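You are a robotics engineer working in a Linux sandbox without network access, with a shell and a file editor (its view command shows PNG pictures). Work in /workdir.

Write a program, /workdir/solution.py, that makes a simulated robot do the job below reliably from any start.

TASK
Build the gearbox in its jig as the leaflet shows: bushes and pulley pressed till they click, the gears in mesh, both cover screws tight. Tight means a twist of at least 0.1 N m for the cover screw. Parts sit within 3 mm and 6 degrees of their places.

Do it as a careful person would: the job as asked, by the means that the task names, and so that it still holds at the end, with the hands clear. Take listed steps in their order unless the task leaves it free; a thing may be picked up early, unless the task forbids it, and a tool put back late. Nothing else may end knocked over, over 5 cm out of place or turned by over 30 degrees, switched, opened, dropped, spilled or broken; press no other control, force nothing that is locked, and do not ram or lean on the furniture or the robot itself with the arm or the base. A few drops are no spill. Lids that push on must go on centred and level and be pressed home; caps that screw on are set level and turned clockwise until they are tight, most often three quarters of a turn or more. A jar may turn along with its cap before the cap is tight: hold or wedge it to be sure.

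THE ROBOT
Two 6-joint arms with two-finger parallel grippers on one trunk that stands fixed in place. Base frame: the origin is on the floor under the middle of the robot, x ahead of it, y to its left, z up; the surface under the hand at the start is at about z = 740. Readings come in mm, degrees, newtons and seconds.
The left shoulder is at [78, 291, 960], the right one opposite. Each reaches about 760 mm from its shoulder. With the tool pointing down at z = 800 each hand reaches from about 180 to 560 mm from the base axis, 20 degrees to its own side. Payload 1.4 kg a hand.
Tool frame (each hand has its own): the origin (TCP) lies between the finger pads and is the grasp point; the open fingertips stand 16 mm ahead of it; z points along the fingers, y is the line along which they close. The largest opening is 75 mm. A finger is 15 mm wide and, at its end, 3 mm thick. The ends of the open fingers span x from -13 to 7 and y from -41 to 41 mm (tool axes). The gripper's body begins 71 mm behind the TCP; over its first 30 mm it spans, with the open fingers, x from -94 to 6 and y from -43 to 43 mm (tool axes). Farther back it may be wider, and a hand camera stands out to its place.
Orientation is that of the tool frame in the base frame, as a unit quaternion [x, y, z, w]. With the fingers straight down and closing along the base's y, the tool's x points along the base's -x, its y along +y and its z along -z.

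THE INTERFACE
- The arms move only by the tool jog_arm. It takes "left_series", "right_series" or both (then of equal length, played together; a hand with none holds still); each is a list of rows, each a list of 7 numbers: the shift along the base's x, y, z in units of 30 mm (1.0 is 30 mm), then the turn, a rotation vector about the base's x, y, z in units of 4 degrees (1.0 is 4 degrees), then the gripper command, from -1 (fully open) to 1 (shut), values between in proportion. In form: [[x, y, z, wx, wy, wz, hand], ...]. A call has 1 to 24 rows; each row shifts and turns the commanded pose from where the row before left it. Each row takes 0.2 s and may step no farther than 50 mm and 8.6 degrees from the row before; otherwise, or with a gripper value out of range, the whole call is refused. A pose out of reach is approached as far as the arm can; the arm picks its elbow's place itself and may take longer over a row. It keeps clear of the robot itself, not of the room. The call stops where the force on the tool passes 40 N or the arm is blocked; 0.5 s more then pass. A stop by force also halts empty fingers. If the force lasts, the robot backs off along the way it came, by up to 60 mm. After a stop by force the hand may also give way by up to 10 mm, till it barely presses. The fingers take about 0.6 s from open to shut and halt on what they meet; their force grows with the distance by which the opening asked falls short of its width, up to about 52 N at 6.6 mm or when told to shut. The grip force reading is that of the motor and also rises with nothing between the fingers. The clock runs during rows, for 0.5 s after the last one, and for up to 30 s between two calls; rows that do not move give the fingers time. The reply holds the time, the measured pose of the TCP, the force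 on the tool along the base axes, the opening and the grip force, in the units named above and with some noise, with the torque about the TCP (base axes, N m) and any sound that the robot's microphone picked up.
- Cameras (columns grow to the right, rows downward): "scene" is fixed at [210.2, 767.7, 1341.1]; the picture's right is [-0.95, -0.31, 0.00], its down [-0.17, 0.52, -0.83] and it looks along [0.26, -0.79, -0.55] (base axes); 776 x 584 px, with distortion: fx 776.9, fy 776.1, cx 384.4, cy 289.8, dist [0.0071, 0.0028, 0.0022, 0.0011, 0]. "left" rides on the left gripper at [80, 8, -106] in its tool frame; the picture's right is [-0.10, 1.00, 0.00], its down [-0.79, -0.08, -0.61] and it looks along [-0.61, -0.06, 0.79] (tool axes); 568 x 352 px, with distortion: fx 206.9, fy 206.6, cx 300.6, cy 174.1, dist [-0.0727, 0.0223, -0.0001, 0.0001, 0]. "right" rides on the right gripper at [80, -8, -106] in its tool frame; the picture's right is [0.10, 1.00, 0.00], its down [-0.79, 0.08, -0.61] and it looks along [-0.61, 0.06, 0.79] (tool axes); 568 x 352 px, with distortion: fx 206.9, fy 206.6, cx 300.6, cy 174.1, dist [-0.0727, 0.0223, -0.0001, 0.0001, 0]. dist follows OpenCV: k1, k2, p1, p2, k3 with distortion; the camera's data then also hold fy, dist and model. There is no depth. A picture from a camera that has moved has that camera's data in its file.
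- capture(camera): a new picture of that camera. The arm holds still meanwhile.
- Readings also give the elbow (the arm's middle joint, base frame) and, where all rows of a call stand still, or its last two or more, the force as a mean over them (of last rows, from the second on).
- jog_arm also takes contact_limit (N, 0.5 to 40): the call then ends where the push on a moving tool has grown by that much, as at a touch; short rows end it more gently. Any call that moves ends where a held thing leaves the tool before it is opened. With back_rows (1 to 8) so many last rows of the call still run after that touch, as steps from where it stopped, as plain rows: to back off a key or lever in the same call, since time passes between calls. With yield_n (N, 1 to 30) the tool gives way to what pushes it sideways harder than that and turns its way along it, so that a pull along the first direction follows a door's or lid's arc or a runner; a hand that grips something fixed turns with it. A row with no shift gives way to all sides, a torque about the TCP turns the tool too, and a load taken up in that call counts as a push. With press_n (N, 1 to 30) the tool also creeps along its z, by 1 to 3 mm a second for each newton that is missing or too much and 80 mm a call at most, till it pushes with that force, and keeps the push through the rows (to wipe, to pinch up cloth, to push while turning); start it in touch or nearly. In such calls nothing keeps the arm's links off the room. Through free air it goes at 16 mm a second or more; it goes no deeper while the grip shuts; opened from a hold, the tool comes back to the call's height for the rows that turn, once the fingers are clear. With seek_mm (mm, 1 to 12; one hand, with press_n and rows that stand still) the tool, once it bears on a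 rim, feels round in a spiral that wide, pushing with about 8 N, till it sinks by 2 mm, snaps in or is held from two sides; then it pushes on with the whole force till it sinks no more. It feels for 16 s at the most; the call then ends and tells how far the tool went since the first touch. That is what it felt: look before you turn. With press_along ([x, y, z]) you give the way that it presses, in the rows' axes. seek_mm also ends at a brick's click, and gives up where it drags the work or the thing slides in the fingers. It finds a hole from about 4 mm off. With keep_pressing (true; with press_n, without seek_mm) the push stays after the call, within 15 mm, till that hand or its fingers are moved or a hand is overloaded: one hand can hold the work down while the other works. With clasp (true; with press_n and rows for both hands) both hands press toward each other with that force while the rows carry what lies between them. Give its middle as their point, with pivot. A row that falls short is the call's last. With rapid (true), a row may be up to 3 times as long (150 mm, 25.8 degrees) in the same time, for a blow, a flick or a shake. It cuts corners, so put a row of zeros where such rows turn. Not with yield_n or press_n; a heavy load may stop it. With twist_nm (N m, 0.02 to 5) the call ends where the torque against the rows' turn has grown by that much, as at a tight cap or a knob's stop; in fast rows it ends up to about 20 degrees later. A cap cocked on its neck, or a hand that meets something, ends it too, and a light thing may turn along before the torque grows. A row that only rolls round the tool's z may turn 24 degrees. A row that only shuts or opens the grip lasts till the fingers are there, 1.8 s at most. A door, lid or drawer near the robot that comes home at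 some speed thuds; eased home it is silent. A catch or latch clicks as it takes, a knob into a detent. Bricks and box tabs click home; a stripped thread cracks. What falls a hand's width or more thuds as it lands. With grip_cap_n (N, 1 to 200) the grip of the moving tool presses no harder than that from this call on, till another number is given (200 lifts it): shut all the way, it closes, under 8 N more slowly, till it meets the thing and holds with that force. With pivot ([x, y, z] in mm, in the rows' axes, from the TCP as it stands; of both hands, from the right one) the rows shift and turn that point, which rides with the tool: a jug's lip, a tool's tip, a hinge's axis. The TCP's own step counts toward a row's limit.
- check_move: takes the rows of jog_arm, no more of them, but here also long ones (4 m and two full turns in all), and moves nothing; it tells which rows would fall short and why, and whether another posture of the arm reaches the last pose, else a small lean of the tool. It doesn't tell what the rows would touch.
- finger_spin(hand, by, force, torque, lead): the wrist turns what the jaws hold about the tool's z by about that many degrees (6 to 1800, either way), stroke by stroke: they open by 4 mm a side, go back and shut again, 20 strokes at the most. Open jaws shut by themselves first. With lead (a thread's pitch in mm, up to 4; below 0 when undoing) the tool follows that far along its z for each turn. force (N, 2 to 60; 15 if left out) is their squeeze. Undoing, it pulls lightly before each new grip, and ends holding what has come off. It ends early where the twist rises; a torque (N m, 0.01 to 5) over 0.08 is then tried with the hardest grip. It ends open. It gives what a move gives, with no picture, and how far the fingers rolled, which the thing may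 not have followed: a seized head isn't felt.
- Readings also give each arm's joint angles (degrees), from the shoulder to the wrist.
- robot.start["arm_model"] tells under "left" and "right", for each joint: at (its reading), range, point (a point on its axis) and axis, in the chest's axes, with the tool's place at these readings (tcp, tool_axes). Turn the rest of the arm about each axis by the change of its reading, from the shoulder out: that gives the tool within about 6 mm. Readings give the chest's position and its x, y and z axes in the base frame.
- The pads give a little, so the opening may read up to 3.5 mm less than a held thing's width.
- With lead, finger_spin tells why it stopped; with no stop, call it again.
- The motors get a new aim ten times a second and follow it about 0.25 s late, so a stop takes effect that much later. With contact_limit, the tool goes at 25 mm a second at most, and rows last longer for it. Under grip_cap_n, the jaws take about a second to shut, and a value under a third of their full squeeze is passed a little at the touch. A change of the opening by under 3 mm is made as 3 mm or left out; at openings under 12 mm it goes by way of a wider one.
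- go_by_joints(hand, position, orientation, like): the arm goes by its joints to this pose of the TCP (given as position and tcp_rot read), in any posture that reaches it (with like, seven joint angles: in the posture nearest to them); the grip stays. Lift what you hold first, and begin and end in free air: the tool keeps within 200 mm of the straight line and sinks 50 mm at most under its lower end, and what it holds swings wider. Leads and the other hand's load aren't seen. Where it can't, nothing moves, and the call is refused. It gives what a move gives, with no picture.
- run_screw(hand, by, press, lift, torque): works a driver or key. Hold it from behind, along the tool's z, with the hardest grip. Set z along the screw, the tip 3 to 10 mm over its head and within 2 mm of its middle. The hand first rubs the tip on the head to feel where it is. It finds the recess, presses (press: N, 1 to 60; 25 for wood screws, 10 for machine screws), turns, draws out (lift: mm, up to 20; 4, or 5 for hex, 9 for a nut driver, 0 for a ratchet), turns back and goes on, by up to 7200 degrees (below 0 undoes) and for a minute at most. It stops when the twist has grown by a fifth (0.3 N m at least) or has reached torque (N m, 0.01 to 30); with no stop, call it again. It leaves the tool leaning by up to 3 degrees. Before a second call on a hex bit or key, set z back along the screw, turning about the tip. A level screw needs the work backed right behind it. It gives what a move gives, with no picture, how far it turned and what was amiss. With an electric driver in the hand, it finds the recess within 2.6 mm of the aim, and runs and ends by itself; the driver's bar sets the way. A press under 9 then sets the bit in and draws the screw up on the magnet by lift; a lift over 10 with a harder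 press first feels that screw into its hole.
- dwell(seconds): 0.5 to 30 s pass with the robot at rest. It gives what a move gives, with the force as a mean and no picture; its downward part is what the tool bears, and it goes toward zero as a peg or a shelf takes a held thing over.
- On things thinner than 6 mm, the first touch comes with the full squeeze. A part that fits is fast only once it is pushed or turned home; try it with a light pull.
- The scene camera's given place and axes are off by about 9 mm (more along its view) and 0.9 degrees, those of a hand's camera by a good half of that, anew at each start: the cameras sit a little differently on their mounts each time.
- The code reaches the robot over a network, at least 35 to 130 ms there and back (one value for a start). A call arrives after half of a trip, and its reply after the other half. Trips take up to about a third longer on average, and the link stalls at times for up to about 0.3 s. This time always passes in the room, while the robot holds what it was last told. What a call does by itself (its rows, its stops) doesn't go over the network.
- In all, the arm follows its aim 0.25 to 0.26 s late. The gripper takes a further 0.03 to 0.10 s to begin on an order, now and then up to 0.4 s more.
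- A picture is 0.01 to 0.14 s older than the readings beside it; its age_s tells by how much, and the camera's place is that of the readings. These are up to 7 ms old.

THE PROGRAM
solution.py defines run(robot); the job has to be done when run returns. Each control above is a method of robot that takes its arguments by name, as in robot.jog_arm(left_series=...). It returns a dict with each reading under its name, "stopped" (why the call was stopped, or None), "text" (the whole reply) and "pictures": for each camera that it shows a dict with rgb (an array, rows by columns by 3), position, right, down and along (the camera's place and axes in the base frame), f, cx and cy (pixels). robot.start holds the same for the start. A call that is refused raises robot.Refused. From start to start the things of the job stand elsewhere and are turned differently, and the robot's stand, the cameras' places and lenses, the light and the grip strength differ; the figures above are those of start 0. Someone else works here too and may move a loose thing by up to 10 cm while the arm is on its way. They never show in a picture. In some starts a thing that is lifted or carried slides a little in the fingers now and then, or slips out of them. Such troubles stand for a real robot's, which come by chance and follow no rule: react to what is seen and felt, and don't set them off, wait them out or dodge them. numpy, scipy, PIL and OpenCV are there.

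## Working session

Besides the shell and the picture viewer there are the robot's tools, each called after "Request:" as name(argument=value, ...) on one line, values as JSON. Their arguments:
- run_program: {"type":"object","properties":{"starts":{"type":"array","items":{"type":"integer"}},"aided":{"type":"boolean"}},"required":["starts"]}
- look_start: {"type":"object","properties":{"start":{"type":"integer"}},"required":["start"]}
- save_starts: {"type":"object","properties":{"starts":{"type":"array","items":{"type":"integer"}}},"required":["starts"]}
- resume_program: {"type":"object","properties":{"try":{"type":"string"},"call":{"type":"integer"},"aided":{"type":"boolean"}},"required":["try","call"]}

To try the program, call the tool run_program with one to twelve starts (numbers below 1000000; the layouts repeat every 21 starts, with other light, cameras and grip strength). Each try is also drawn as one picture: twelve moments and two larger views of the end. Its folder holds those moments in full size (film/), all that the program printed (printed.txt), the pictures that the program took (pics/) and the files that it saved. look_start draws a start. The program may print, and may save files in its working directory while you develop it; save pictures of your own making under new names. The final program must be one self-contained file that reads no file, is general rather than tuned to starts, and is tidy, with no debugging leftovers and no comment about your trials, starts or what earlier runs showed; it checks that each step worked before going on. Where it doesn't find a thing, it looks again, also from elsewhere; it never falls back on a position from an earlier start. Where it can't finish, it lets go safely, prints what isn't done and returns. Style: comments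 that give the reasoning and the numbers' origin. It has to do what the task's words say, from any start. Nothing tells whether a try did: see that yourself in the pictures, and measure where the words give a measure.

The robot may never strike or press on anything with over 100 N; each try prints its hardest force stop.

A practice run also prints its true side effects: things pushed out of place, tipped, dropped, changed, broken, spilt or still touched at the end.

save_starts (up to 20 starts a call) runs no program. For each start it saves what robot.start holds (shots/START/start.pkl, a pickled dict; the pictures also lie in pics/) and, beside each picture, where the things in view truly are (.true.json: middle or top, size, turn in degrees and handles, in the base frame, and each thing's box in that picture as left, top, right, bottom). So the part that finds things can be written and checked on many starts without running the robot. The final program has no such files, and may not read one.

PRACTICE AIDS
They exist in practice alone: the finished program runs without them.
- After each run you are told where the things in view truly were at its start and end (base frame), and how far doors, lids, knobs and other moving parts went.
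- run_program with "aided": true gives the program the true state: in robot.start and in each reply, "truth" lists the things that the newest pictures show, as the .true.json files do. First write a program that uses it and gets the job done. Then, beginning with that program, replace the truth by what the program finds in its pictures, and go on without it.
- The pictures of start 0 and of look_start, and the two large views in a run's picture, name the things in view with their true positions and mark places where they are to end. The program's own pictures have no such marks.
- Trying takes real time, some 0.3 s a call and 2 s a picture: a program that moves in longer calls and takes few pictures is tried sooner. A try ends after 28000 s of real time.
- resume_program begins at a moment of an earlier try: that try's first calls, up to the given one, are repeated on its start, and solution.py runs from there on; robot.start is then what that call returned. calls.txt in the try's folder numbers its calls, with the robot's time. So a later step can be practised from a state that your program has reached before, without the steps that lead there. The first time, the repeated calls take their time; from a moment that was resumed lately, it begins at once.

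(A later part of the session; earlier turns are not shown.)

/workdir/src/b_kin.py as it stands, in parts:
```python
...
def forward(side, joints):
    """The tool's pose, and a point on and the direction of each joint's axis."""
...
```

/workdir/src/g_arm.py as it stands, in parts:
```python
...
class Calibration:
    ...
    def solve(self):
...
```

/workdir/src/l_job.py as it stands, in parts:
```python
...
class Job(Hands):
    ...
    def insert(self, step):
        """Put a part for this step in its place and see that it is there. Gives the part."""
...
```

Request:
run_program(starts=[8,14,5,19,3,29,0,1,10,4], aided=true)

```text
start 8: the program ran to its end; ended at 291 s after 113 calls; force stops 0; side effects: none; picture: runs/032_start8/film.png
truly, at the start (base frame, mm): gearbox case middle [339.0, 89.0, 753.0], turned -78.0 degrees; stepped shaft middle [330.0, -260.0, 774.0], turned -90.0 degrees; short shaft middle [365.0, -260.0, 767.0], turned -90.0 degrees; black shaft middle [400.0, -260.0, 777.0], turned -90.0 degrees; brass pinion middle [478.0, -212.0, 753.0], turned 94.0 degrees; cream double gear middle [339.0, -84.0, 753.0], turned 8.0 degrees; gear spacer middle [389.0, -129.0, 744.0], turned 1.0 degrees; blue gear middle [564.0, -4.0, 748.0], turned -79.0 degrees; gearbox cover middle [434.0, 143.0, 751.0], turned -92.0 degrees; flanged bush middle [413.0, -196.0, 747.0], turned 174.0 degrees; flanged bush middle [357.0, -185.0, 747.0], turned 146.0 degrees; flanged bush middle [565.0, 89.0, 747.0], turned 23.0 degrees; cover screw middle [348.0, -315.0, 744.0], turned 127.0 degrees; cover screw middle [314.0, -220.0, 744.0], turned 143.0 degrees; red pulley middle [503.0, 97.0, 747.0], turned 104.0 degrees; long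 socket screw middle [334.0, -372.0, 806.0], turned -90.0 degrees
truly, at the end (base frame, mm): gearbox case middle [490.0, -60.0, 763.0], turned -90.0 degrees; stepped shaft middle [330.0, -260.0, 774.0], turned -90.0 degrees; short shaft middle [365.0, -260.0, 767.0], turned -90.0 degrees; black shaft middle [400.0, -260.0, 777.0], turned -90.0 degrees; brass pinion middle [478.0, -212.0, 753.0], turned 94.0 degrees; cream double gear middle [339.0, -84.0, 753.0], turned 8.0 degrees; gear spacer middle [389.0, -129.0, 744.0], turned 1.0 degrees; blue gear middle [564.0, -4.0, 748.0], turned -79.0 degrees; gearbox cover middle [491.0, -59.0, 787.0], turned -90.0 degrees; flanged bush middle [413.0, -196.0, 747.0], turned 174.0 degrees; flanged bush middle [357.0, -185.0, 747.0], turned 146.0 degrees; flanged bush middle [565.0, 89.0, 747.0], turned 23.0 degrees; cover screw middle [348.0, -315.0, 744.0], turned 127.0 degrees; cover screw middle [314.0, -220.0, 744.0], turned 143.0 degrees; red pulley middle [503.0, 97.0, 747.0], turned 104.0 degrees; long socket screw middle [334.0, -372.0, 806.0], turned -90.0 degrees
Gave up: no hand can bring the screw to its place. Not done: screw

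start 14: the program ran to its end; ended at 267 s after 128 calls; force stops 0; side effects: none; picture: runs/032_start14/film.png
truly, at the start (base frame, mm): gearbox case middle [370.0, 74.0, 753.0], turned 80.0 degrees; stepped shaft middle [380.0, -310.0, 774.0], turned -90.0 degrees; short shaft middle [415.0, -310.0, 767.0], turned -90.0 degrees; black shaft middle [450.0, -310.0, 777.0], turned -90.0 degrees; brass pinion middle [427.0, -254.0, 753.0], turned -144.0 degrees; cream double gear middle [419.0, -176.0, 753.0], turned -93.0 degrees; gear spacer middle [327.0, -199.0, 744.0], turned 27.0 degrees; blue gear middle [536.0, -251.0, 748.0], turned 173.0 degrees; gearbox cover middle [518.0, 92.0, 751.0], turned -79.0 degrees; flanged bush middle [417.0, -123.0, 747.0], turned -80.0 degrees; flanged bush middle [567.0, -387.0, 747.0], turned 136.0 degrees; flanged bush middle [340.0, -238.0, 747.0], turned 95.0 degrees; cover screw middle [449.0, -32.0, 744.0], turned 43.0 degrees; cover screw middle [605.0, -95.0, 744.0], turned -156.0 degrees; red pulley middle [603.0, 120.0, 747.0], turned -17.0 degrees; guide column middle [385.0, -490.0, 794.0], turned -90.0 degrees
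truly, at the end (base frame, mm): gearbox case middle [540.0, -110.0, 763.0], turned 90.0 degrees; stepped shaft middle [380.0, -310.0, 774.0], turned -90.0 degrees; short shaft middle [415.0, -310.0, 767.0], turned -90.0 degrees; black shaft middle [450.0, -310.0, 777.0], turned -90.0 degrees; brass pinion middle [427.0, -254.0, 753.0], turned -144.0 degrees; cream double gear middle [419.0, -176.0, 753.0], turned -93.0 degrees; gear spacer middle [327.0, -199.0, 744.0], turned 27.0 degrees; blue gear middle [536.0, -251.0, 748.0], turned 173.0 degrees; gearbox cover middle [541.0, -110.0, 787.0], turned -90.0 degrees; flanged bush middle [417.0, -123.0, 747.0], turned -80.0 degrees; flanged bush middle [567.0, -387.0, 747.0], turned 136.0 degrees; flanged bush middle [340.0, -238.0, 747.0], turned 95.0 degrees; cover screw middle [449.0, -32.0, 744.0], turned 43.0 degrees; cover screw middle [627.0, -37.0, 744.0], turned -10.0 degrees; red pulley middle [603.0, 120.0, 747.0], turned -17.0 degrees; red cross screwdriver middle [599.0, -260.0, 797.0], turned -90.0 degrees
Gave up: no hand can bring the screw to its place. Not done: screw

start 5: the program ran to its end; ended at 954 s after 680 calls; force stops 1, the hardest at 48 N; side effects: none; picture: runs/032_start5/film.png
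truly, at the start (base frame, mm): gearbox case middle [299.0, 173.0, 753.0], turned -99.0 degrees; stepped shaft middle [330.0, -210.0, 774.0], turned -90.0 degrees; short shaft middle [365.0, -210.0, 767.0], turned -90.0 degrees; black shaft middle [400.0, -210.0, 777.0], turned -90.0 degrees; brass pinion middle [411.0, -154.0, 753.0], turned -152.0 degrees; cream double gear middle [325.0, -18.0, 753.0], turned -36.0 degrees; gear spacer middle [300.0, 55.0, 744.0], turned -13.0 degrees; blue gear middle [570.0, 63.0, 748.0], turned -134.0 degrees; gearbox cover middle [499.0, 211.0, 751.0], turned -11.0 degrees; flanged bush middle [357.0, -121.0, 747.0], turned 122.0 degrees; flanged bush middle [366.0, 234.0, 747.0], turned -150.0 degrees; flanged bush middle [539.0, -267.0, 747.0], turned 53.0 degrees; cover screw middle [490.0, -157.0, 744.0], turned 147.0 degrees; cover screw middle [290.0, -124.0, 744.0], turned -165.0 degrees; red pulley middle [568.0, -49.0, 747.0], turned -54.0 degrees; blue hex key middle [426.0, -322.0, 797.0], turned -90.0 degrees
truly, at the end (base frame, mm): gearbox case middle [490.0, -10.0, 763.0], turned -90.0 degrees; stepped shaft middle [330.0, -210.0, 774.0], turned -90.0 degrees; short shaft middle [365.0, -210.0, 767.0], turned -90.0 degrees; black shaft middle [400.0, -210.0, 777.0], turned -90.0 degrees; brass pinion middle [411.0, -154.0, 753.0], turned -152.0 degrees; cream double gear middle [325.0, -18.0, 753.0], turned -36.0 degrees; gear spacer middle [300.0, 55.0, 744.0], turned -13.0 degrees; blue gear middle [570.0, 63.0, 748.0], turned -134.0 degrees; gearbox cover middle [498.0, -8.0, 787.0], turned -82.0 degrees; flanged bush middle [357.0, -121.0, 747.0], turned 122.0 degrees; flanged bush middle [366.0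, 234.0, 747.0], turned -150.0 degrees; flanged bush middle [539.0, -267.0, 747.0], turned 53.0 degrees; cover screw middle [490.0, 55.0, 786.0], turned -131.0 degrees; cover screw middle [290.0, -124.0, 744.0], turned -165.0 degrees; red pulley middle [568.0, -49.0, 747.0], turned -54.0 degrees; red cross screwdriver middle [578.0, -146.0, 786.0], turned -83.0 degrees
The gearbox is built.

start 19: the program ran to its end; ended at 986 s after 711 calls; force stops 0; side effects: none; picture: runs/032_start19/film.png
truly, at the start (base frame, mm): gearbox case middle [374.0, 175.0, 753.0], turned -87.0 degrees; stepped shaft middle [330.0, -160.0, 774.0], turned -90.0 degrees; short shaft middle [365.0, -160.0, 767.0], turned -90.0 degrees; black shaft middle [400.0, -160.0, 777.0], turned -90.0 degrees; brass pinion middle [485.0, -100.0, 753.0], turned 114.0 degrees; cream double gear middle [371.0, 53.0, 753.0], turned 27.0 degrees; gear spacer middle [535.0, -71.0, 744.0], turned 139.0 degrees; blue gear middle [350.0, -29.0, 748.0], turned 30.0 degrees; gearbox cover middle [504.0, 253.0, 751.0], turned -14.0 degrees; flanged bush middle [622.0, 68.0, 747.0], turned 36.0 degrees; flanged bush middle [418.0, -67.0, 747.0], turned -73.0 degrees; flanged bush middle [334.0, -97.0, 747.0], turned -148.0 degrees; cover screw middle [283.0, -62.0, 744.0], turned 130.0 degrees; cover screw middle [418.0, -108.0, 744.0], turned -116.0 degrees; red pulley middle [605.0, -19.0, 747.0], turned -160.0 degrees; long socket screw middle [334.0, -272.0, 806.0], turned -90.0 degrees
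truly, at the end (base frame, mm): gearbox case middle [490.0, 40.0, 763.0], turned -90.0 degrees; stepped shaft middle [330.0, -160.0, 774.0], turned -90.0 degrees; short shaft middle [365.0, -160.0, 767.0], turned -90.0 degrees; black shaft middle [400.0, -160.0, 777.0], turned -90.0 degrees; brass pinion middle [485.0, -100.0, 753.0], turned 114.0 degrees; cream double gear middle [371.0, 53.0, 753.0], turned 27.0 degrees; gear spacer middle [535.0, -71.0, 744.0], turned 139.0 degrees; blue gear middle [350.0, -29.0, 748.0], turned 30.0 degrees; gearbox cover middle [570.0, 15.0, 761.0], turned -109.0 degrees; flanged bush middle [648.0, 56.0, 747.0], turned 69.0 degrees; flanged bush middle [418.0, -67.0, 747.0], turned -73.0 degrees; flanged bush middle [334.0, -97.0, 747.0], turned -148.0 degrees; cover screw middle [283.0, -62.0, 744.0], turned 130.0 degrees; cover screw middle [490.0, 105.0, 787.0], turned 94.0 degrees; red pulley middle [616.0, -24.0, 747.0], turned -154.0 degrees; red cross screwdriver middle [551.0, -110.0, 797.0], turned -83.0 degrees
The gearbox is built.

start 3: the program ran to its end; ended at 909 s after 664 calls; force stops 1, the hardest at 55 N; side effects: none; picture: runs/032_start3/film.png
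truly, at the start (base frame, mm): gearbox case middle [338.0, 267.0, 753.0], turned -95.0 degrees; stepped shaft middle [380.0, -110.0, 774.0], turned -90.0 degrees; short shaft middle [415.0, -110.0, 767.0], turned -90.0 degrees; black shaft middle [450.0, -110.0, 777.0], turned -90.0 degrees; brass pinion middle [428.0, 127.0, 753.0], turned 134.0 degrees; cream double gear middle [425.0, -6.0, 753.0], turned 172.0 degrees; gear spacer middle [450.0, -161.0, 744.0], turned -114.0 degrees; blue gear middle [338.0, 30.0, 748.0], turned 31.0 degrees; gearbox cover middle [475.0, 293.0, 751.0], turned -162.0 degrees; flanged bush middle [533.0, -41.0, 747.0], turned -174.0 degrees; flanged bush middle [610.0, 15.0, 747.0], turned -142.0 degrees; flanged bush middle [633.0, 137.0, 747.0], turned -65.0 degrees; cover screw middle [336.0, 158.0, 744.0], turned 125.0 degrees; cover screw middle [550.0, -172.0, 744.0], turned -163.0 degrees; red pulley middle [603.0, 277.0, 747.0], turned -39.0 degrees; slide table middle [376.0, -440.0, 761.0], turned -90.0 degrees
truly, at the end (base frame, mm): gearbox case middle [540.0, 90.0, 763.0], turned -90.0 degrees; stepped shaft middle [380.0, -110.0, 774.0], turned -90.0 degrees; short shaft middle [415.0, -110.0, 767.0], turned -90.0 degrees; black shaft middle [450.0, -110.0, 777.0], turned -90.0 degrees; brass pinion middle [428.0, 127.0, 753.0], turned 134.0 degrees; cream double gear middle [425.0, -6.0, 753.0], turned 172.0 degrees; gear spacer middle [450.0, -161.0, 744.0], turned -114.0 degrees; blue gear middle [338.0, 30.0, 748.0], turned 31.0 degrees; gearbox cover middle [556.0, 93.0, 788.0], turned 104.0 degrees; flanged bush middle [533.0, -41.0, 747.0], turned -174.0 degrees; flanged bush middle [610.0, 15.0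, 747.0], turned -142.0 degrees; flanged bush middle [633.0, 137.0, 747.0], turned -65.0 degrees; cover screw middle [550.0, -172.0, 744.0], turned -163.0 degrees; red cross screwdriver middle [599.0, -59.0, 797.0], turned -87.0 degrees; blue hex key middle [476.0, -222.0, 797.0], turned -90.0 degrees; leaflet middle [764.0, 62.0, 873.0], turned -89.0 degrees
The gearbox is built.

start 29: the program ran to its end; ended at 887 s after 726 calls; force stops 0; side effects: none; picture: runs/032_start29/film.png
truly, at the start (base frame, mm): gearbox case middle [339.0, 89.0, 753.0], turned -78.0 degrees; stepped shaft middle [330.0, -260.0, 774.0], turned -90.0 degrees; short shaft middle [365.0, -260.0, 767.0], turned -90.0 degrees; black shaft middle [400.0, -260.0, 777.0], turned -90.0 degrees; brass pinion middle [478.0, -212.0, 753.0], turned 94.0 degrees; cream double gear middle [339.0, -84.0, 753.0], turned 8.0 degrees; gear spacer middle [389.0, -129.0, 744.0], turned 1.0 degrees; blue gear middle [564.0, -4.0, 748.0], turned -79.0 degrees; gearbox cover middle [434.0, 143.0, 751.0], turned -92.0 degrees; flanged bush middle [413.0, -196.0, 747.0], turned 174.0 degrees; flanged bush middle [357.0, -185.0, 747.0], turned 146.0 degrees; flanged bush middle [565.0, 89.0, 747.0], turned 23.0 degrees; cover screw middle [348.0, -315.0, 744.0], turned 127.0 degrees; cover screw middle [314.0, -220.0, 744.0], turned 143.0 degrees; red pulley middle [503.0, 97.0, 747.0], turned 104.0 degrees; long socket screw middle [334.0, -372.0, 806.0], turned -90.0 degrees
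truly, at the end (base frame, mm): gearbox case middle [490.0, -60.0, 763.0], turned -90.0 degrees; stepped shaft middle [330.0, -260.0, 774.0], turned -90.0 degrees; short shaft middle [365.0, -260.0, 767.0], turned -90.0 degrees; black shaft middle [400.0, -260.0, 777.0], turned -90.0 degrees; brass pinion middle [478.0, -212.0, 753.0], turned 94.0 degrees; cream double gear middle [339.0, -84.0, 753.0], turned 8.0 degrees; gear spacer middle [389.0, -129.0, 744.0], turned 1.0 degrees; blue gear middle [564.0, -4.0, 748.0], turned -79.0 degrees; gearbox cover middle [517.0, -66.0, 788.0], turned -116.0 degrees; flanged bush middle [413.0, -196.0, 747.0], turned 174.0 degrees; flanged bush middle [357.0, -185.0, 747.0], turned 146.0 degrees; flanged bush middle [565.0, 89.0, 747.0], turned 23.0 degrees; cover screw middle [348.0, -315.0, 744.0], turned 127.0 degrees; cover screw middle [490.0, -125.0, 786.0], turned -114.0 degrees; red pulley middle [503.0, 97.0, 747.0], turned 104.0 degrees; red cross screwdriver middle [550.0, -211.0, 797.0], turned 111.0 degrees
The gearbox is built.

start 0: the program ran to its end; ended at 646 s after 454 calls; force stops 0; side effects: none; picture: runs/032_start0/film.png
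truly, at the start (base frame, mm): gearbox case middle [391.0, 157.0, 753.0], turned -94.0 degrees; stepped shaft middle [380.0, -160.0, 774.0], turned -90.0 degrees; short shaft middle [415.0, -160.0, 767.0], turned -90.0 degrees; black shaft middle [450.0, -160.0, 777.0], turned -90.0 degrees; brass pinion middle [394.0, -211.0, 753.0], turned 7.0 degrees; cream double gear middle [415.0, 25.0, 753.0], turned 174.0 degrees; gear spacer middle [403.0, -34.0, 744.0], turned 98.0 degrees; blue gear middle [612.0, -216.0, 748.0], turned -130.0 degrees; gearbox cover middle [556.0, 287.0, 751.0], turned 40.0 degrees; flanged bush middle [338.0, -68.0, 747.0], turned -143.0 degrees; flanged bush middle [347.0, 279.0, 747.0], turned 52.0 degrees; flanged bush middle [534.0, -105.0, 747.0], turned -109.0 degrees; cover screw middle [457.0, 132.0, 744.0], turned 156.0 degrees; cover screw middle [626.0, 36.0, 744.0], turned -154.0 degrees; red pulley middle [584.0, 177.0, 747.0], turned 82.0 degrees; long socket screw middle [384.0, -272.0, 806.0], turned -90.0 degrees
truly, at the end (base frame, mm): gearbox case middle [540.0, 40.0, 763.0], turned -90.0 degrees; stepped shaft middle [380.0, -160.0, 774.0], turned -90.0 degrees; short shaft middle [415.0, -160.0, 767.0], turned -90.0 degrees; black shaft middle [450.0, -160.0, 777.0], turned -90.0 degrees; brass pinion middle [394.0, -211.0, 753.0], turned 7.0 degrees; cream double gear middle [415.0, 25.0, 753.0], turned 174.0 degrees; gear spacer middle [403.0, -34.0, 744.0], turned 98.0 degrees; blue gear middle [612.0, -216.0, 748.0], turned -130.0 degrees; gearbox cover middle [541.0, 41.0, 788.0], turned -88.0 degrees; flanged bush middle [338.0, -68.0, 747.0], turned -143.0 degrees; flanged bush middle [347.0, 279.0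, 747.0], turned 52.0 degrees; flanged bush middle [534.0, -105.0, 747.0], turned -109.0 degrees; cover screw middle [540.0, 105.0, 786.0], turned -65.0 degrees; cover screw middle [626.0, 36.0, 744.0], turned -154.0 degrees; red pulley middle [584.0, 177.0, 747.0], turned 82.0 degrees; red cross screwdriver middle [600.0, -109.0, 797.0], turned -87.0 degrees
The gearbox is built.

start 1: the program ran to its end; ended at 811 s after 555 calls; force stops 0; side effects: none; picture: runs/032_start1/film.png
truly, at the start (base frame, mm): gearbox case middle [411.0, 159.0, 753.0], turned -96.0 degrees; stepped shaft middle [430.0, -210.0, 774.0], turned -90.0 degrees; short shaft middle [465.0, -210.0, 767.0], turned -90.0 degrees; black shaft middle [500.0, -210.0, 777.0], turned -90.0 degrees; brass pinion middle [670.0, -70.0, 753.0], turned 168.0 degrees; cream double gear middle [424.0, -41.0, 753.0], turned -55.0 degrees; gear spacer middle [473.0, 79.0, 744.0], turned -139.0 degrees; blue gear middle [633.0, -266.0, 748.0], turned 18.0 degrees; gearbox cover middle [567.0, 183.0, 751.0], turned -102.0 degrees; flanged bush middle [377.0, -278.0, 747.0], turned -42.0 degrees; flanged bush middle [504.0, -57.0, 747.0], turned 131.0 degrees; flanged bush middle [481.0, 39.0, 747.0], turned -95.0 degrees; cover screw middle [537.0, -131.0, 744.0], turned 106.0 degrees; cover screw middle [526.0, 18.0, 744.0], turned -129.0 degrees; red pulley middle [655.0, 160.0, 747.0], turned -33.0 degrees; guide column middle [435.0, -390.0, 794.0], turned -90.0 degrees
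truly, at the end (base frame, mm): gearbox case middle [590.0, -10.0, 763.0], turned -90.0 degrees; short shaft middle [465.0, -210.0, 767.0], turned -90.0 degrees; black shaft middle [500.0, -210.0, 777.0], turned -90.0 degrees; brass pinion middle [670.0, -70.0, 753.0], turned 168.0 degrees; cream double gear middle [424.0, -41.0, 753.0], turned -55.0 degrees; gear spacer middle [473.0, 79.0, 744.0], turned -139.0 degrees; blue gear middle [633.0, -266.0, 748.0], turned 18.0 degrees; gearbox cover middle [590.0, -10.0, 787.0], turned -90.0 degrees; flanged bush middle [377.0, -278.0, 747.0], turned -42.0 degrees; flanged bush middle [504.0, -57.0, 747.0], turned 131.0 degrees; flanged bush middle [481.0, 39.0, 747.0], turned -95.0 degrees; cover screw middle [590.0, 55.0, 786.0], turned 17.0 degrees; red pulley middle [655.0, 160.0, 747.0], turned -33.0 degrees; red cross screwdriver middle [649.0, -161.0, 797.0], turned -90.0 degrees; blue hex key middle [526.0, -322.0, 797.0], turned -90.0 degrees; leaflet middle [824.0, -23.0, 873.0], turned -88.0 degrees
The gearbox is built.

start 10: the program ran to its end; ended at 822 s after 598 calls; force stops 0; side effects: none; picture: runs/032_start10/film.png
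truly, at the start (base frame, mm): gearbox case middle [460.0, 49.0, 753.0], turned -82.0 degrees; stepped shaft middle [430.0, -310.0, 774.0], turned -90.0 degrees; short shaft middle [465.0, -310.0, 767.0], turned -90.0 degrees; black shaft middle [500.0, -310.0, 777.0], turned -90.0 degrees; brass pinion middle [682.0, -147.0, 753.0], turned 140.0 degrees; cream double gear middle [425.0, -181.0, 753.0], turned 179.0 degrees; gear spacer middle [583.0, -262.0, 744.0], turned -51.0 degrees; blue gear middle [548.0, 96.0, 748.0], turned -38.0 degrees; gearbox cover middle [685.0, 129.0, 751.0], turned -5.0 degrees; flanged bush middle [407.0, -239.0, 747.0], turned -177.0 degrees; flanged bush middle [373.0, -10.0, 747.0], turned -66.0 degrees; flanged bush middle [675.0, 39.0, 747.0], turned -157.0 degrees; cover screw middle [457.0, -77.0, 744.0], turned -1.0 degrees; cover screw middle [402.0, -358.0, 744.0], turned 19.0 degrees; red pulley middle [494.0, -184.0, 747.0], turned -42.0 degrees; long socket screw middle [434.0, -422.0, 806.0], turned -90.0 degrees
truly, at the end (base frame, mm): gearbox case middle [590.0, -110.0, 763.0], turned -90.0 degrees; stepped shaft middle [430.0, -310.0, 774.0], turned -90.0 degrees; short shaft middle [465.0, -310.0, 767.0], turned -90.0 degrees; black shaft middle [500.0, -310.0, 777.0], turned -90.0 degrees; brass pinion middle [682.0, -147.0, 753.0], turned 140.0 degrees; cream double gear middle [425.0, -181.0, 753.0], turned 179.0 degrees; gear spacer middle [583.0, -262.0, 744.0], turned -51.0 degrees; blue gear middle [548.0, 96.0, 748.0], turned -38.0 degrees; gearbox cover middle [599.0, -109.0, 787.0], turned -81.0 degrees; flanged bush middle [407.0, -239.0, 747.0], turned -177.0 degrees; flanged bush middle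 [373.0, -10.0, 747.0], turned -66.0 degrees; flanged bush middle [675.0, 39.0, 747.0], turned -157.0 degrees; cover screw middle [590.0, -45.0, 786.0], turned -101.0 degrees; cover screw middle [402.0, -358.0, 744.0], turned 19.0 degrees; red pulley middle [494.0, -184.0, 747.0], turned -42.0 degrees; red cross screwdriver middle [649.0, -260.0, 797.0], turned -90.0 degrees
The gearbox is built.

start 4: the program ran to its end; ended at 702 s after 485 calls; force stops 0; side effects: none; picture: runs/032_start4/film.png
truly, at the start (base frame, mm): gearbox case middle [349.0, 323.0, 753.0], turned -7.0 degrees; stepped shaft middle [330.0, -110.0, 774.0], turned -90.0 degrees; short shaft middle [365.0, -110.0, 767.0], turned -90.0 degrees; black shaft middle [400.0, -110.0, 777.0], turned -90.0 degrees; brass pinion middle [410.0, -45.0, 753.0], turned -76.0 degrees; cream double gear middle [429.0, 230.0, 753.0], turned -41.0 degrees; gear spacer middle [413.0, 9.0, 744.0], turned -131.0 degrees; blue gear middle [324.0, 84.0, 748.0], turned -123.0 degrees; gearbox cover middle [574.0, 335.0, 751.0], turned -13.0 degrees; flanged bush middle [291.0, 162.0, 747.0], turned -3.0 degrees; flanged bush middle [340.0, -51.0, 747.0], turned -129.0 degrees; flanged bush middle [480.0, -65.0, 747.0], turned -28.0 degrees; cover screw middle [352.0, 8.0, 744.0], turned 158.0 degrees; cover screw middle [400.0, 63.0, 744.0], turned -174.0 degrees; red pulley middle [338.0, 191.0, 747.0], turned -63.0 degrees; slide table middle [326.0, -440.0, 761.0], turned -90.0 degrees
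truly, at the end (base frame, mm): gearbox case middle [490.0, 90.0, 763.0], turned -90.0 degrees; stepped shaft middle [330.0, -110.0, 774.0], turned -90.0 degrees; short shaft middle [365.0, -110.0, 767.0], turned -90.0 degrees; black shaft middle [400.0, -110.0, 777.0], turned -93.0 degrees; brass pinion middle [402.0, -49.0, 753.0], turned -95.0 degrees; cream double gear middle [429.0, 230.0, 753.0], turned -41.0 degrees; gear spacer middle [413.0, 9.0, 744.0], turned -131.0 degrees; blue gear middle [324.0, 84.0, 748.0], turned -123.0 degrees; gearbox cover middle [489.0, 89.0, 787.0], turned -90.0 degrees; flanged bush middle [291.0, 162.0, 747.0], turned -3.0 degrees; flanged bush middle [340.0, -51.0, 747.0], turned -129.0 degrees; flanged bush middle [480.0, -65.0, 747.0], turned -28.0 degrees; cover screw middle [352.0, 8.0, 744.0], turned 158.0 degrees; cover screw middle [490.0, 155.0, 786.0], turned -152.0 degrees; red pulley middle [338.0, 191.0, 747.0], turned -63.0 degrees; red cross screwdriver middle [420.0, -83.0, 760.0], turned 50.0 degrees
The gearbox is built.
```

```bash
cd /workdir; for s in 1 0; do echo "=== $s"; sed -n '/driver plan/,$p' runs/032_start$s/log.txt | grep -v "^look" | cut -c1-150 | head -110; done
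```

```text
=== 1
driver plan 6.56 r y0 p60 at[ 640. -152.  827.] room17.3 least0.2 [ 82.4 -13.6]
back out [0. 0. 8. 0. 0. 0.]
at grasp [-0.6  0.5 -0.7  0.   0.3  0.4]
opening 26.5 28.0
in hand driver 0.7 [-0.2  0.5  0.2 -0.   0.   0. ] 26.4 est [ 648.7 -152.6  835.2]
in hand driver 0.7 [-0.3  0.6  0.8 -0.  -0.1  0. ] 26.4 est [574.2  46.9 862.6]
hover [ 1.4  0.3  0.7  0.3 -0.2 -0.2]
touch cover [5.6 3.8 1.  0.8 1.3] [3.6 3.  1.3] [1.8 0.7 0.5]
pic 79
longer by 1.84
in hand driver 0.64 [-0.2  0.6  0.2  0.   0.1 -0.1] 26.4 est [590.1  63.8 864.8]
hover [ 1.8 -0.4 -0.3  0.1 -0.1 -0.1]
probe (0, 0) [-1.7  0.5  2.4] -> [-0.9  0.3 -3.8] [1.1 0.3 3.8]
probe (1.6, 0) [1.8 0.9 4.4] -> [-0.5  0.2 -3.3] [0.6 0.  3.9]
probe (-1.6, 0) [-0.9 -0.7  4.4] -> [-0.8  0.2 -3.3] [-1.8 -1.2  2.6]
probe (0, 1.6) [ 0.4 -0.  -1.1] -> [-0.4 -0.2 -3.2] [ 0.1 -1.1  0.9]
probe (0, -1.6) [ 1.1 -0.3  2.3] -> [ 1.1 -1.  -1.8] [-4.1 -1.1  1.7]
in hand driver 0.62 [-0.2  0.5  0.1  0.   0.1 -0.1] 26.4 est [590.2  61.7 861.1]
hover [-1.8  0.2 -2.4 -0.2  0.4 -0.2]
stroke 0 10 [-1.1 -0.8 -7.1] [ 2.   0.2 10.7]
  y0 screw 16.0 [-1.9 -1.3 -7.4] tz -0.02 d6 -0.43 [-2.2  0.7  8.1]
  y6 screw 16.0 [-1.3 -0.8 -7. ] tz 0.08 d6 -0.30 [ 3.4 -0.4  9.9]
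  y12 screw 16.0 [-2.1 -0.7 -6.9] tz 0.06 d6 -0.34 [3.3 1.4 9.7]
  y18 screw 16.0 [-2.1 -0.6 -7.1] tz 0.10 d6 -0.02 [ 1.   0.8 10.7]
  y24 screw 16.0 [-2.4 -0.4 -7.4] tz 0.05 d6 -0.06 [ 0.8  0.6 10.4]
  y30 screw 16.0 [-2.7 -0.4 -8.5] tz 0.04 d6 0.11 [-1.5 -1.7 11.1]
  y36 screw 16.0 [-2.1 -0.4 -7.6] tz 0.06 d6 0.21 [2.6 0.1 9.2]
  y42 screw 16.0 [-3.4 -0.5 -8.7] tz 0.08 d6 0.30 [-1.7 -0.8 10.6]
  y48 screw 16.0 [-2.7  0.2 -8.3] tz 0.07 d6 0.46 [-1.1 -1.6 13.7]
  y54 screw 16.0 [-3.5 -0.2 -9. ] tz 0.07 d6 0.19 [-3.6 -1.5 11.8]
  !! 475 stopped in row 1 (right hand): the arm was blocked; the commanded pose is now the measured one
  y60 screw 17.0 [ 1.1  0.1 -2.2] tz 0.01 d6 1.51 [-0.1 -0.3  0.1]
after stroke 17.0 []
in hand driver 0.62 [-0.   0.6 -0.2  0.   0.2 -0. ] 26.4 est [586.7  61.8 860.2]
hover [ 1.3 -0.7  3.7  0.   0.1 -0.3]
stroke 1 10 [-1.9 -1.  -7.3] [0.8 0.1 9.6]
  y0 screw 17.0 [-2.3 -1.  -7.7] tz 0.01 d6 -1.03 [ 1.6  0.4 10.4]
  y6 screw 17.0 [-2.5 -0.5 -7.1] tz 0.13 d6 -0.90 [ 4.5  1.8 10.5]
  y12 screw 17.0 [-2.7 -0.7 -7.8] tz 0.09 d6 -0.67 [ 3.1 -0.1 10.7]
  y18 screw 17.0 [-3.1 -0.5 -7.8] tz 0.07 d6 -0.44 [ 2.3  0.7 11.1]
  y24 screw 17.0 [-2.6 -1.7 -8.2] tz 0.10 d6 -0.43 [2.4 0.2 9.9]
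  !! 498 stopped in row 1 (right hand): the arm was blocked; the commanded pose is now the measured one
  y30 screw 17.0 [4.9 4.6 2.9] tz 0.01 d6 1.50 [ 0.8 -0.1 -1.8]
after stroke 17.0 []
in hand driver 0.63 [-0.   0.6 -0.   0.   0.2 -0.1] 26.4 est [585.   64.6 857.9]
hover [ 5.  -0.7  4.1 -0.1 -0.5 -0.4]
  !! 510 stopped in row 4 (right hand): the arm was blocked; the commanded pose is now the measured one
stroke 2 14 [1.5 5.3 1.8] [-1.2 -0.7  0. ]
  !! 511 stopped in row 4 (right hand): the arm was blocked; the commanded pose is now the measured one
  y0 screw 17.0 [3.1 3.9 1.7] tz 0.07 d6 0.86 [-0.8  0.1 -1.4]
after stroke 17.0 []
in hand driver 0.7 [-0.3  0.6  0.3  0.   0.1 -0. ] 26.4 est [589.1  63.3 855.4]
hover [ 1.4  0.6  2.1  0.3 -0.3  0.1]
  !! 523 stopped in row 7 (right hand): the arm was blocked; the commanded pose is now the measured one
stroke 3 18 [-1.8  3.  -1.2] [-2.9 -0.5 -0.6]
  !! 524 stopped in row 4 (right hand): the arm was blocked; the commanded pose is now the measured one
  y0 screw 17.0 [-0.6  1.4 -1.9] tz 0.01 d6 0.66 [-3.8 -1.8 -1.2]
after stroke 17.0 []
in hand driver 0.62 [-0.3  0.6  0.1  0.   0.  -0. ] 26.4 est [590.6  64.4 861. ]
hover [ 0.7  0.5  0.4  0.2 -0.2 -0.1]
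  !! 536 stopped in row 7 (right hand): the arm was blocked; the commanded pose is now the measured one
stroke 4 22 [-1.6  0.7 -2.4] [-6.  -2.4 -0.4]
  !! 537 stopped in row 5 (right hand): the arm was blocked; the commanded pose is now the measured one
  y0 screw 17.0 [2.8 2.  5.5] tz -0.02 d6 0.58 [-5.6 -2.2 -1.7]
after stroke 17.0 []
in hand driver 0.72 [-0.5  0.8  0.5 -0.1 -0.2  0.1] 26.4 est [ 648.7 -151.4  830.7]
in hand driver 0.67 [-0.4  0.7  0.1 -0.  -0.2  0.1] 26.4 est [ 649.3 -151.5  827.3]
hover [ 0.6  0.1  3.8  0.1 -0.5  0.1]
try 0 [-0.4  0. ] [ 1.7  0.2 27.5]
  pushed [ 0.1 -0.4 22.8] [1.2 0.4 0.9]
down -0.2
END calls 555 t 811.2
=== 0
driver plan 5.53 l y-40 p50 at[ 581. -133.  828.] room21.3 least0.8 [ 40.5 -91.5]
at grasp [ 0.6 -0.7  0.6 -0.2  0.1 -0.2]
opening 26.0 28.0
in hand driver 0.78 [-0.7 -0.3  1.5 -0.  -0.2  0. ] 26.0 est [ 589.8 -139.8  838.8]
in hand driver 0.75 [ 0.1 -0.5 -0.2  0.1  0.4 -0.1] 26.0 est [509.1  61.1 862.2]
hover [-0.4 -0.2  0.5  0.2  0.1  0.1]
touch cover [5.6 2.6 1.1 1.  0.4] [ 5.  -1.7  0.4] [-0.5 -0.6  1.8]
pic 66
longer by 0.95
in hand driver 0.69 [-0.5 -0.6  0.6  0.1 -0.2 -0.2] 26.0 est [527.4  78.7 860.1]
hover [ 0.5 -0.3  0.3 -0.2 -0.2 -0. ]
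probe (0, 0) [ 0.  -0.6  1.6] -> [ 0.2  0.4 -2.2] [ 0.1 -1.1  5.3]
probe (1.6, 0) [2.3 0.6 3.7] -> [ 0.   0.9 -2.8] [-3.2  2.5  1.6]
probe (-1.6, 0) [-1.8  0.4  4.3] -> [ 0.2  1.3 -2.6] [-0.4  0.7  3. ]
probe (0, 1.6) [-0.5  1.1  3.1] -> [ 0.5  0.8 -2.7] [-1.4 -0.8  3.8]
probe (0, -1.6) [ 0.1 -0.4  2.1] -> [ 0.1 -0.5 -2.5] [ 0.2 -0.2  4.1]
in hand driver 0.69 [-0.3 -0.7  0.   0.2 -0.2 -0.3] 26.0 est [525.5  77.7 859.4]
hover [ 1.3 -0.2  0.1 -0.2 -0.1  0.2]
stroke 0 10 [-2.  -1.8 -5.2] [-0.9  1.   9.5]
  y0 screw -41.0 [-1.7 -2.9 -4.5] tz -0.03 d6 -0.28 [ 2.7 -1.9 10. ]
  y6 screw -41.0 [-1.8 -1.4 -4.5] tz 0.08 d6 -0.87 [ 2.3 -2.7  7.9]
  y12 screw -41.0 [-1.9 -2.3 -4.9] tz 0.07 d6 -1.21 [ 1.7 -2.1  9.6]
  y18 screw -41.0 [-2.2 -2.2 -4.7] tz 0.06 d6 -0.73 [ 2.1 -1.3  8.6]
  y24 screw -41.0 [-2.6 -2.4 -5. ] tz 0.02 d6 -0.82 [ 3.  -1.7  9.6]
  y30 screw -40.0 [-2.6 -1.3 -6.3] tz 0.08 d6 -0.56 [ 0.5 -0.7  9.6]
  y36 screw -40.0 [-2.7 -1.4 -6.5] tz 0.11 d6 -0.58 [ 1.3 -1.9 12.2]
  y42 screw -44.0 [-3.8 -0.8 -6.6] tz 0.31 d6 -1.63 [ 1.5 -1.7  8.9]
  y48 screw -50.0 [-3.4 -1.4 -6.3] tz 0.32 d6 -1.84 [ 2.1 -1.8  9.9]
  y54 screw -56.0 [-3.8 -1.6 -6.3] tz 0.44 d6 -2.38 [ 3.  -2.5  8.5]
  y60 screw -60.0 [-3.8 -0.9 -6.2] tz 0.50 d6 -2.39 [ 3.3 -2.5  8.5]
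  y66 screw -65.0 [-5.1 -2.7 -7. ] tz 0.51 d6 -2.76 [0.6 0.2 9.9]
after stroke -65.0 []
in hand driver 0.72 [-0.2 -0.6 -0.1  0.2  0.  -0.2] 25.7 est [526.1  77.9 858.2]
hover [ 0.4  0.4 -0.6  0.2 -0.  -0.3]
stroke 1 10 [-2.6 -0.3 -5.3] [-0.5  0.2  9.1]
  y0 screw -65.0 [-2.2 -1.4 -4.8] tz 0.03 d6 0.45 [ 1.3 -1.   9.5]
  y6 screw -65.0 [-2.6 -1.8 -4.9] tz 0.07 d6 -0.39 [ 2.6 -2.4 10.1]
  y12 screw -65.0 [-2.6 -1.7 -5. ] tz 0.06 d6 -0.47 [ 1.8 -1.7 10.6]
  y18 screw -65.0 [-2.6 -1.2 -4.9] tz 0.05 d6 -0.68 [-0.3 -0.7  9.5]
  y24 screw -65.0 [-3.2 -1.2 -5. ] tz 0.04 d6 -0.42 [ 3.5 -2.   9.2]
  y30 screw -65.0 [-3.5 -1.4 -5.1] tz 0.04 d6 -0.44 [ 2.2 -1.2  9.4]
  y36 screw -65.0 [-3.5 -0.8 -5.1] tz 0.09 d6 -0.26 [ 2.9 -2.7  8.4]
  y42 screw -65.0 [-3.7 -0.8 -5.2] tz 0.06 d6 -0.35 [ 0.8 -1.7  9.3]
  y48 screw -65.0 [-4.2 -1.6 -5.3] tz 0.05 d6 -0.31 [ 2.  -1.1 11.1]
  y54 screw -65.0 [-4.7 -0.6 -6.5] tz 0.03 d6 -0.05 [ 2.4 -0.7  7.5]
after stroke -65.0 []
in hand driver 0.73 [-0.6 -0.6  0.6  0.1 -0.3 -0.2] 25.7 est [526.5  78.9 859. ]
hover [ 1.6 -0.2  1.1 -0.1 -0.2 -0. ]
stroke 2 14 [-3.  -0.9 -6.8] [ 0.9 -1.3 13.7]
  y0 screw -65.0 [-4.2 -2.2 -7.3] tz -0.07 d6 -0.10 [-1.8  2.4 13. ]
after stroke -65.0 []
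in hand driver 0.71 [-0.8 -0.6  1.   0.1 -0.5 -0.1] 25.7 est [527.5  77.9 860. ]
hover [ 0.5 -0.3 -1.   0.  -0.2 -0.1]
stroke 3 18 [-3.6 -0.8 -8.3] [ 2.3 -1.1 17.8]
  y0 screw -65.0 [-4.4 -2.1 -8.7] tz 0.00 d6 0.04 [ 2.8 -1.2 17.6]
after stroke -65.0 []
in hand driver 0.72 [-0.3 -0.5 -0.   0.1  0.  -0.1] 25.7 est [525.7  75.9 858.9]
hover [ 1.7 -0.3  0.2 -0.2 -0.3 -0. ]
stroke 4 22 [ -6.6  -1.  -11. ] [ 1.7 -0.9 21.1]
  y0 screw -65.0 [ -7.6  -2.8 -11.4] tz 0.04 d6 -0.06 [ 1.3 -1.3 22.2]
after stroke -65.0 []
in hand driver 0.78 [-1.3 -0.   2.5 -0.2 -0.7  0.2] 25.7 est [ 589.9 -137.4  845.6]
in hand driver 0.73 [-1.  -0.1  2.  -0.1 -0.6  0.2] 25.7 est [ 585.5 -135.7  829.9]
hover [ 0.5 -2.7  3.2 -0.4 -0.3 -0.3]
try 0 [-0.3  0.3] [ 0.4 -1.1 25.3]
  pushed [ 0.3 -1.2 19.2] [ 2.  -0.2 -0.2]
down -0.33
END calls 454 t 646.4
```

```bash
cd /workdir; cat > drv2.py <<'EOF'
import sys,pickle;sys.path.insert(0,'src')
from l_job import *
np.set_printoptions(linewidth=220,suppress=True,precision=2)
def load(f):
    o=[]
    try:
        with open(f,'rb') as h:
            while 1: o.append(pickle.load(h))
    except (EOFError,FileNotFoundError): return o
def wrench(side,st,about,sign):
    T,pts,ax=forward(side,st['joints']);J=np.c_[np.cross(ax,(T[:3,3]+about-st['T'][:3,3])-pts)/1000,ax]
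    return np.linalg.solve(J,(st['d']-sign*Arm.DRAG)*Arm.STIFFNESS)
if __name__=='__main__':
  for s in (0,1,10,4,5,19,3,29):
    D=load(f'runs/032_start{s}/drive.pkl');print('== start',s)
    for k in sorted({d['stroke'] for d in D}):
        E=[d for d in D if d['stroke']==k]
        if len({e['yaw'] for e in E})>1: print(' stroke',k,' '.join('%s:%.2f'%(e['yaw'] and int(e['yaw']),e['st']['tz']) for e in E))
        else: print(' stroke',k,'n',len(E),'yaw',E[0]['yaw'],'max tz %.2f'%max(e['st']['tz'] for e in E))
EOF
python drv2.py; for s in 0 1 10 4 5 19 3 29; do echo "== $s"; grep -h "heard\|CRACK\|final yaw" runs/032_start$s/log.txt | cut -c1-100 | sort | uniq -c | head -5;  grep "^measure screw" runs/032_start$s/log.txt | sed 's/.*yaw \([-0-9.]*\).*/\1/' | tr '\n' ' '; echo; done
```

```text
== start 0
 stroke 0 -41:-0.03 -41:0.08 -41:0.07 -41:0.06 -41:0.02 -40:0.08 -40:0.11 -44:0.31 -50:0.32 -56:0.44 -60:0.50 -65:0.51
 stroke 1 n 10 yaw -65.0 max tz 0.09
 stroke 2 n 1 yaw -65.0 max tz -0.07
 stroke 3 n 1 yaw -65.0 max tz 0.00
 stroke 4 n 1 yaw -65.0 max tz 0.04
== start 1
 stroke 0 16:-0.02 16:0.08 16:0.06 16:0.10 16:0.05 16:0.04 16:0.06 16:0.08 16:0.07 16:0.07 17:0.01
 stroke 1 n 6 yaw 17.0 max tz 0.13
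 stroke 2 n 1 yaw 17.0 max tz 0.07
 stroke 3 n 1 yaw 17.0 max tz 0.01
 stroke 4 n 1 yaw 17.0 max tz -0.02
== start 10
 stroke 0 -36:-0.05 -37:0.07 -37:0.06 -37:0.04 -37:0.07 -37:0.10 -37:0.07 -37:0.11 -37:0.11 -37:0.02 -38:0.08 -38:0.11 -38:0.07 -38:0.13 -38:0.09 -38:0.07 -38:0.03
 stroke 1 -38:0.01 -38:0.10 -38:0.06 -36:0.07 -36:0.16 -39:0.13 -45:0.12 -50:0.24 -56:0.26 -61:0.31 -67:0.36 -73:0.45 -78:0.50 -84:0.52 -90:0.64 -96:0.66 -102:0.76
 stroke 2 n 1 yaw -101.0 max tz 0.03
 stroke 3 n 1 yaw -101.0 max tz 0.07
 stroke 4 n 1 yaw -101.0 max tz -0.01
== start 4
 stroke 0 -67:0.01 -67:0.01 -67:0.01 -67:0.07 -67:0.11 -67:0.10 -67:0.08 -67:0.07 -67:0.03 -67:0.06 -67:0.04 -66:-0.04 -66:0.03 -67:0.16 -72:0.25 -78:0.37 -84:0.45 -89:0.47 -95:0.54 -101:0.56 -103:0.64 -109:0.77 -114:0.84 -120:0.91 -125:1.01
 stroke 1 -125:-0.02 -125:0.06 -125:0.05 -125:0.06 -125:-0.01 -125:0.07 -125:0.06 -125:0.11 -125:0.11 -125:0.80 -129:0.76 -130:0.95 -135:1.02 -141:1.16 -146:1.26 -152:1.33 -152:0.87 -152:0.21 -152:0.61 -152:0.81 -152:0.58 -152:0.37 -152:0.29 -152:0.46 -152:0.72
 stroke 2 n 1 yaw -152.0 max tz 0.02
 stroke 3 n 1 yaw -152.0 max tz 0.02
 stroke 4 n 1 yaw -152.0 max tz -0.02
== start 5
 stroke 0 n 5 yaw -99.0 max tz 0.12
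 stroke 1 -99:-0.02 -99:0.04 -100:0.68 -105:0.81 -111:0.74 -116:0.99 -121:1.00 -126:0.71 -128:0.97 -131:0.90 -131:0.74 -131:0.44 -131:0.84 -131:0.88 -131:1.02 -131:0.24 -131:0.40 -131:0.76 -131:0.69
 stroke 2 n 1 yaw -131.0 max tz -0.08
 stroke 3 n 1 yaw -131.0 max tz -0.01
 stroke 4 n 1 yaw -131.0 max tz 0.08
== start 19
 stroke 0 35:-0.01 35:0.03 35:0.04 35:0.09 35:0.02 35:-0.03 35:0.07 35:0.05 35:-0.08 35:0.05 35:0.24 30:0.29 27:0.42 26:0.93
 stroke 1 91:0.04 85:0.03 79:0.03 73:0.07 67:-0.00 60:0.09 55:0.12 52:0.09 51:0.12 46:0.14 40:0.21 34:0.30 28:0.34 26:0.97
 stroke 2 92:-0.03 86:0.03 80:0.06 74:0.09 68:0.09 62:0.13 56:0.09 52:0.07
 stroke 3 n 1 yaw 92.0 max tz -0.01
 stroke 4 n 1 yaw 93.0 max tz -0.03
== start 3
 stroke 0 n 23 yaw -71.0 max tz 0.09
 stroke 1 n 22 yaw -71.0 max tz 0.11
 stroke 2 n 8 yaw -71.0 max tz 0.08
 stroke 3 n 4 yaw -71.0 max tz 0.08
 stroke 4 n 1 yaw -71.0 max tz -0.01
== start 29
 stroke 0 -57:0.00 -57:0.03 -57:0.02 -57:0.03 -57:0.04 -57:0.04 -57:0.01 -57:-0.06 -57:0.07 -57:0.52 -61:0.82 -66:0.88 -71:0.97 -77:1.05 -82:1.10 -88:1.20 -93:1.23 -97:0.85 -97:0.67 -97:0.67 -97:0.62 -97:1.13 -97:0.71
 stroke 1 -97:0.02 -97:0.02 -97:0.06 -97:0.06 -97:0.00 -97:0.05 -97:0.06 -97:0.66 -97:0.58 -97:0.38 -97:0.55 -97:0.84 -98:1.25 -103:1.31 -107:1.13 -107:1.14 -107:0.44 -107:0.70 -107:1.21 -110:0.76 -110:1.12 -110:0.43 -110:0.56
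 stroke 2 -110:-0.01 -110:0.01 -110:0.04 -110:0.02 -110:0.05 -110:-0.08 -110:0.02 -110:0.48 -110:0.79 -110:1.26 -110:1.00 -110:0.98 -110:0.52 -110:0.83 -110:1.28 -111:1.46 -114:0.51 -114:0.58 -114:0.63 -114:0.87 -114:0.80 -114:0.45 -114:0.53
 stroke 3 n 7 yaw -114.0 max tz 0.08
 stroke 4 n 1 yaw -114.0 max tz -0.03
== 0
144.0 144.0 -154.0 120.0 -178.0 109.0 172.0 18.0 -41.0 
== 1
-163.0 -163.0 -79.0 -83.0 -84.0 -176.0 5.0 5.0 -85.0 -175.0 96.0 16.0 
== 10
138.0 138.0 -129.0 -37.0 -38.0 140.0 -129.0 -38.0 -128.0 144.0 54.0 -37.0 
== 4
116.0 116.0 116.0 178.0 36.0 97.0 -67.0 
== 5
      1 final yaw A -100.0
166.0 166.0 55.0 -177.0 93.0 154.0 147.0 -2.0 -53.0 
== 19
      1 final yaw A 35.0
-153.0 -153.0 -90.0 -29.0 -163.0 39.0 35.0 
== 3
      1 final yaw A -71.0
101.0 101.0 156.0 29.0 92.0 -39.0 
== 29
      1 final yaw A -56.0
174.0 174.0 -66.0 56.0 -95.0 175.0 25.0 -16.0 
```

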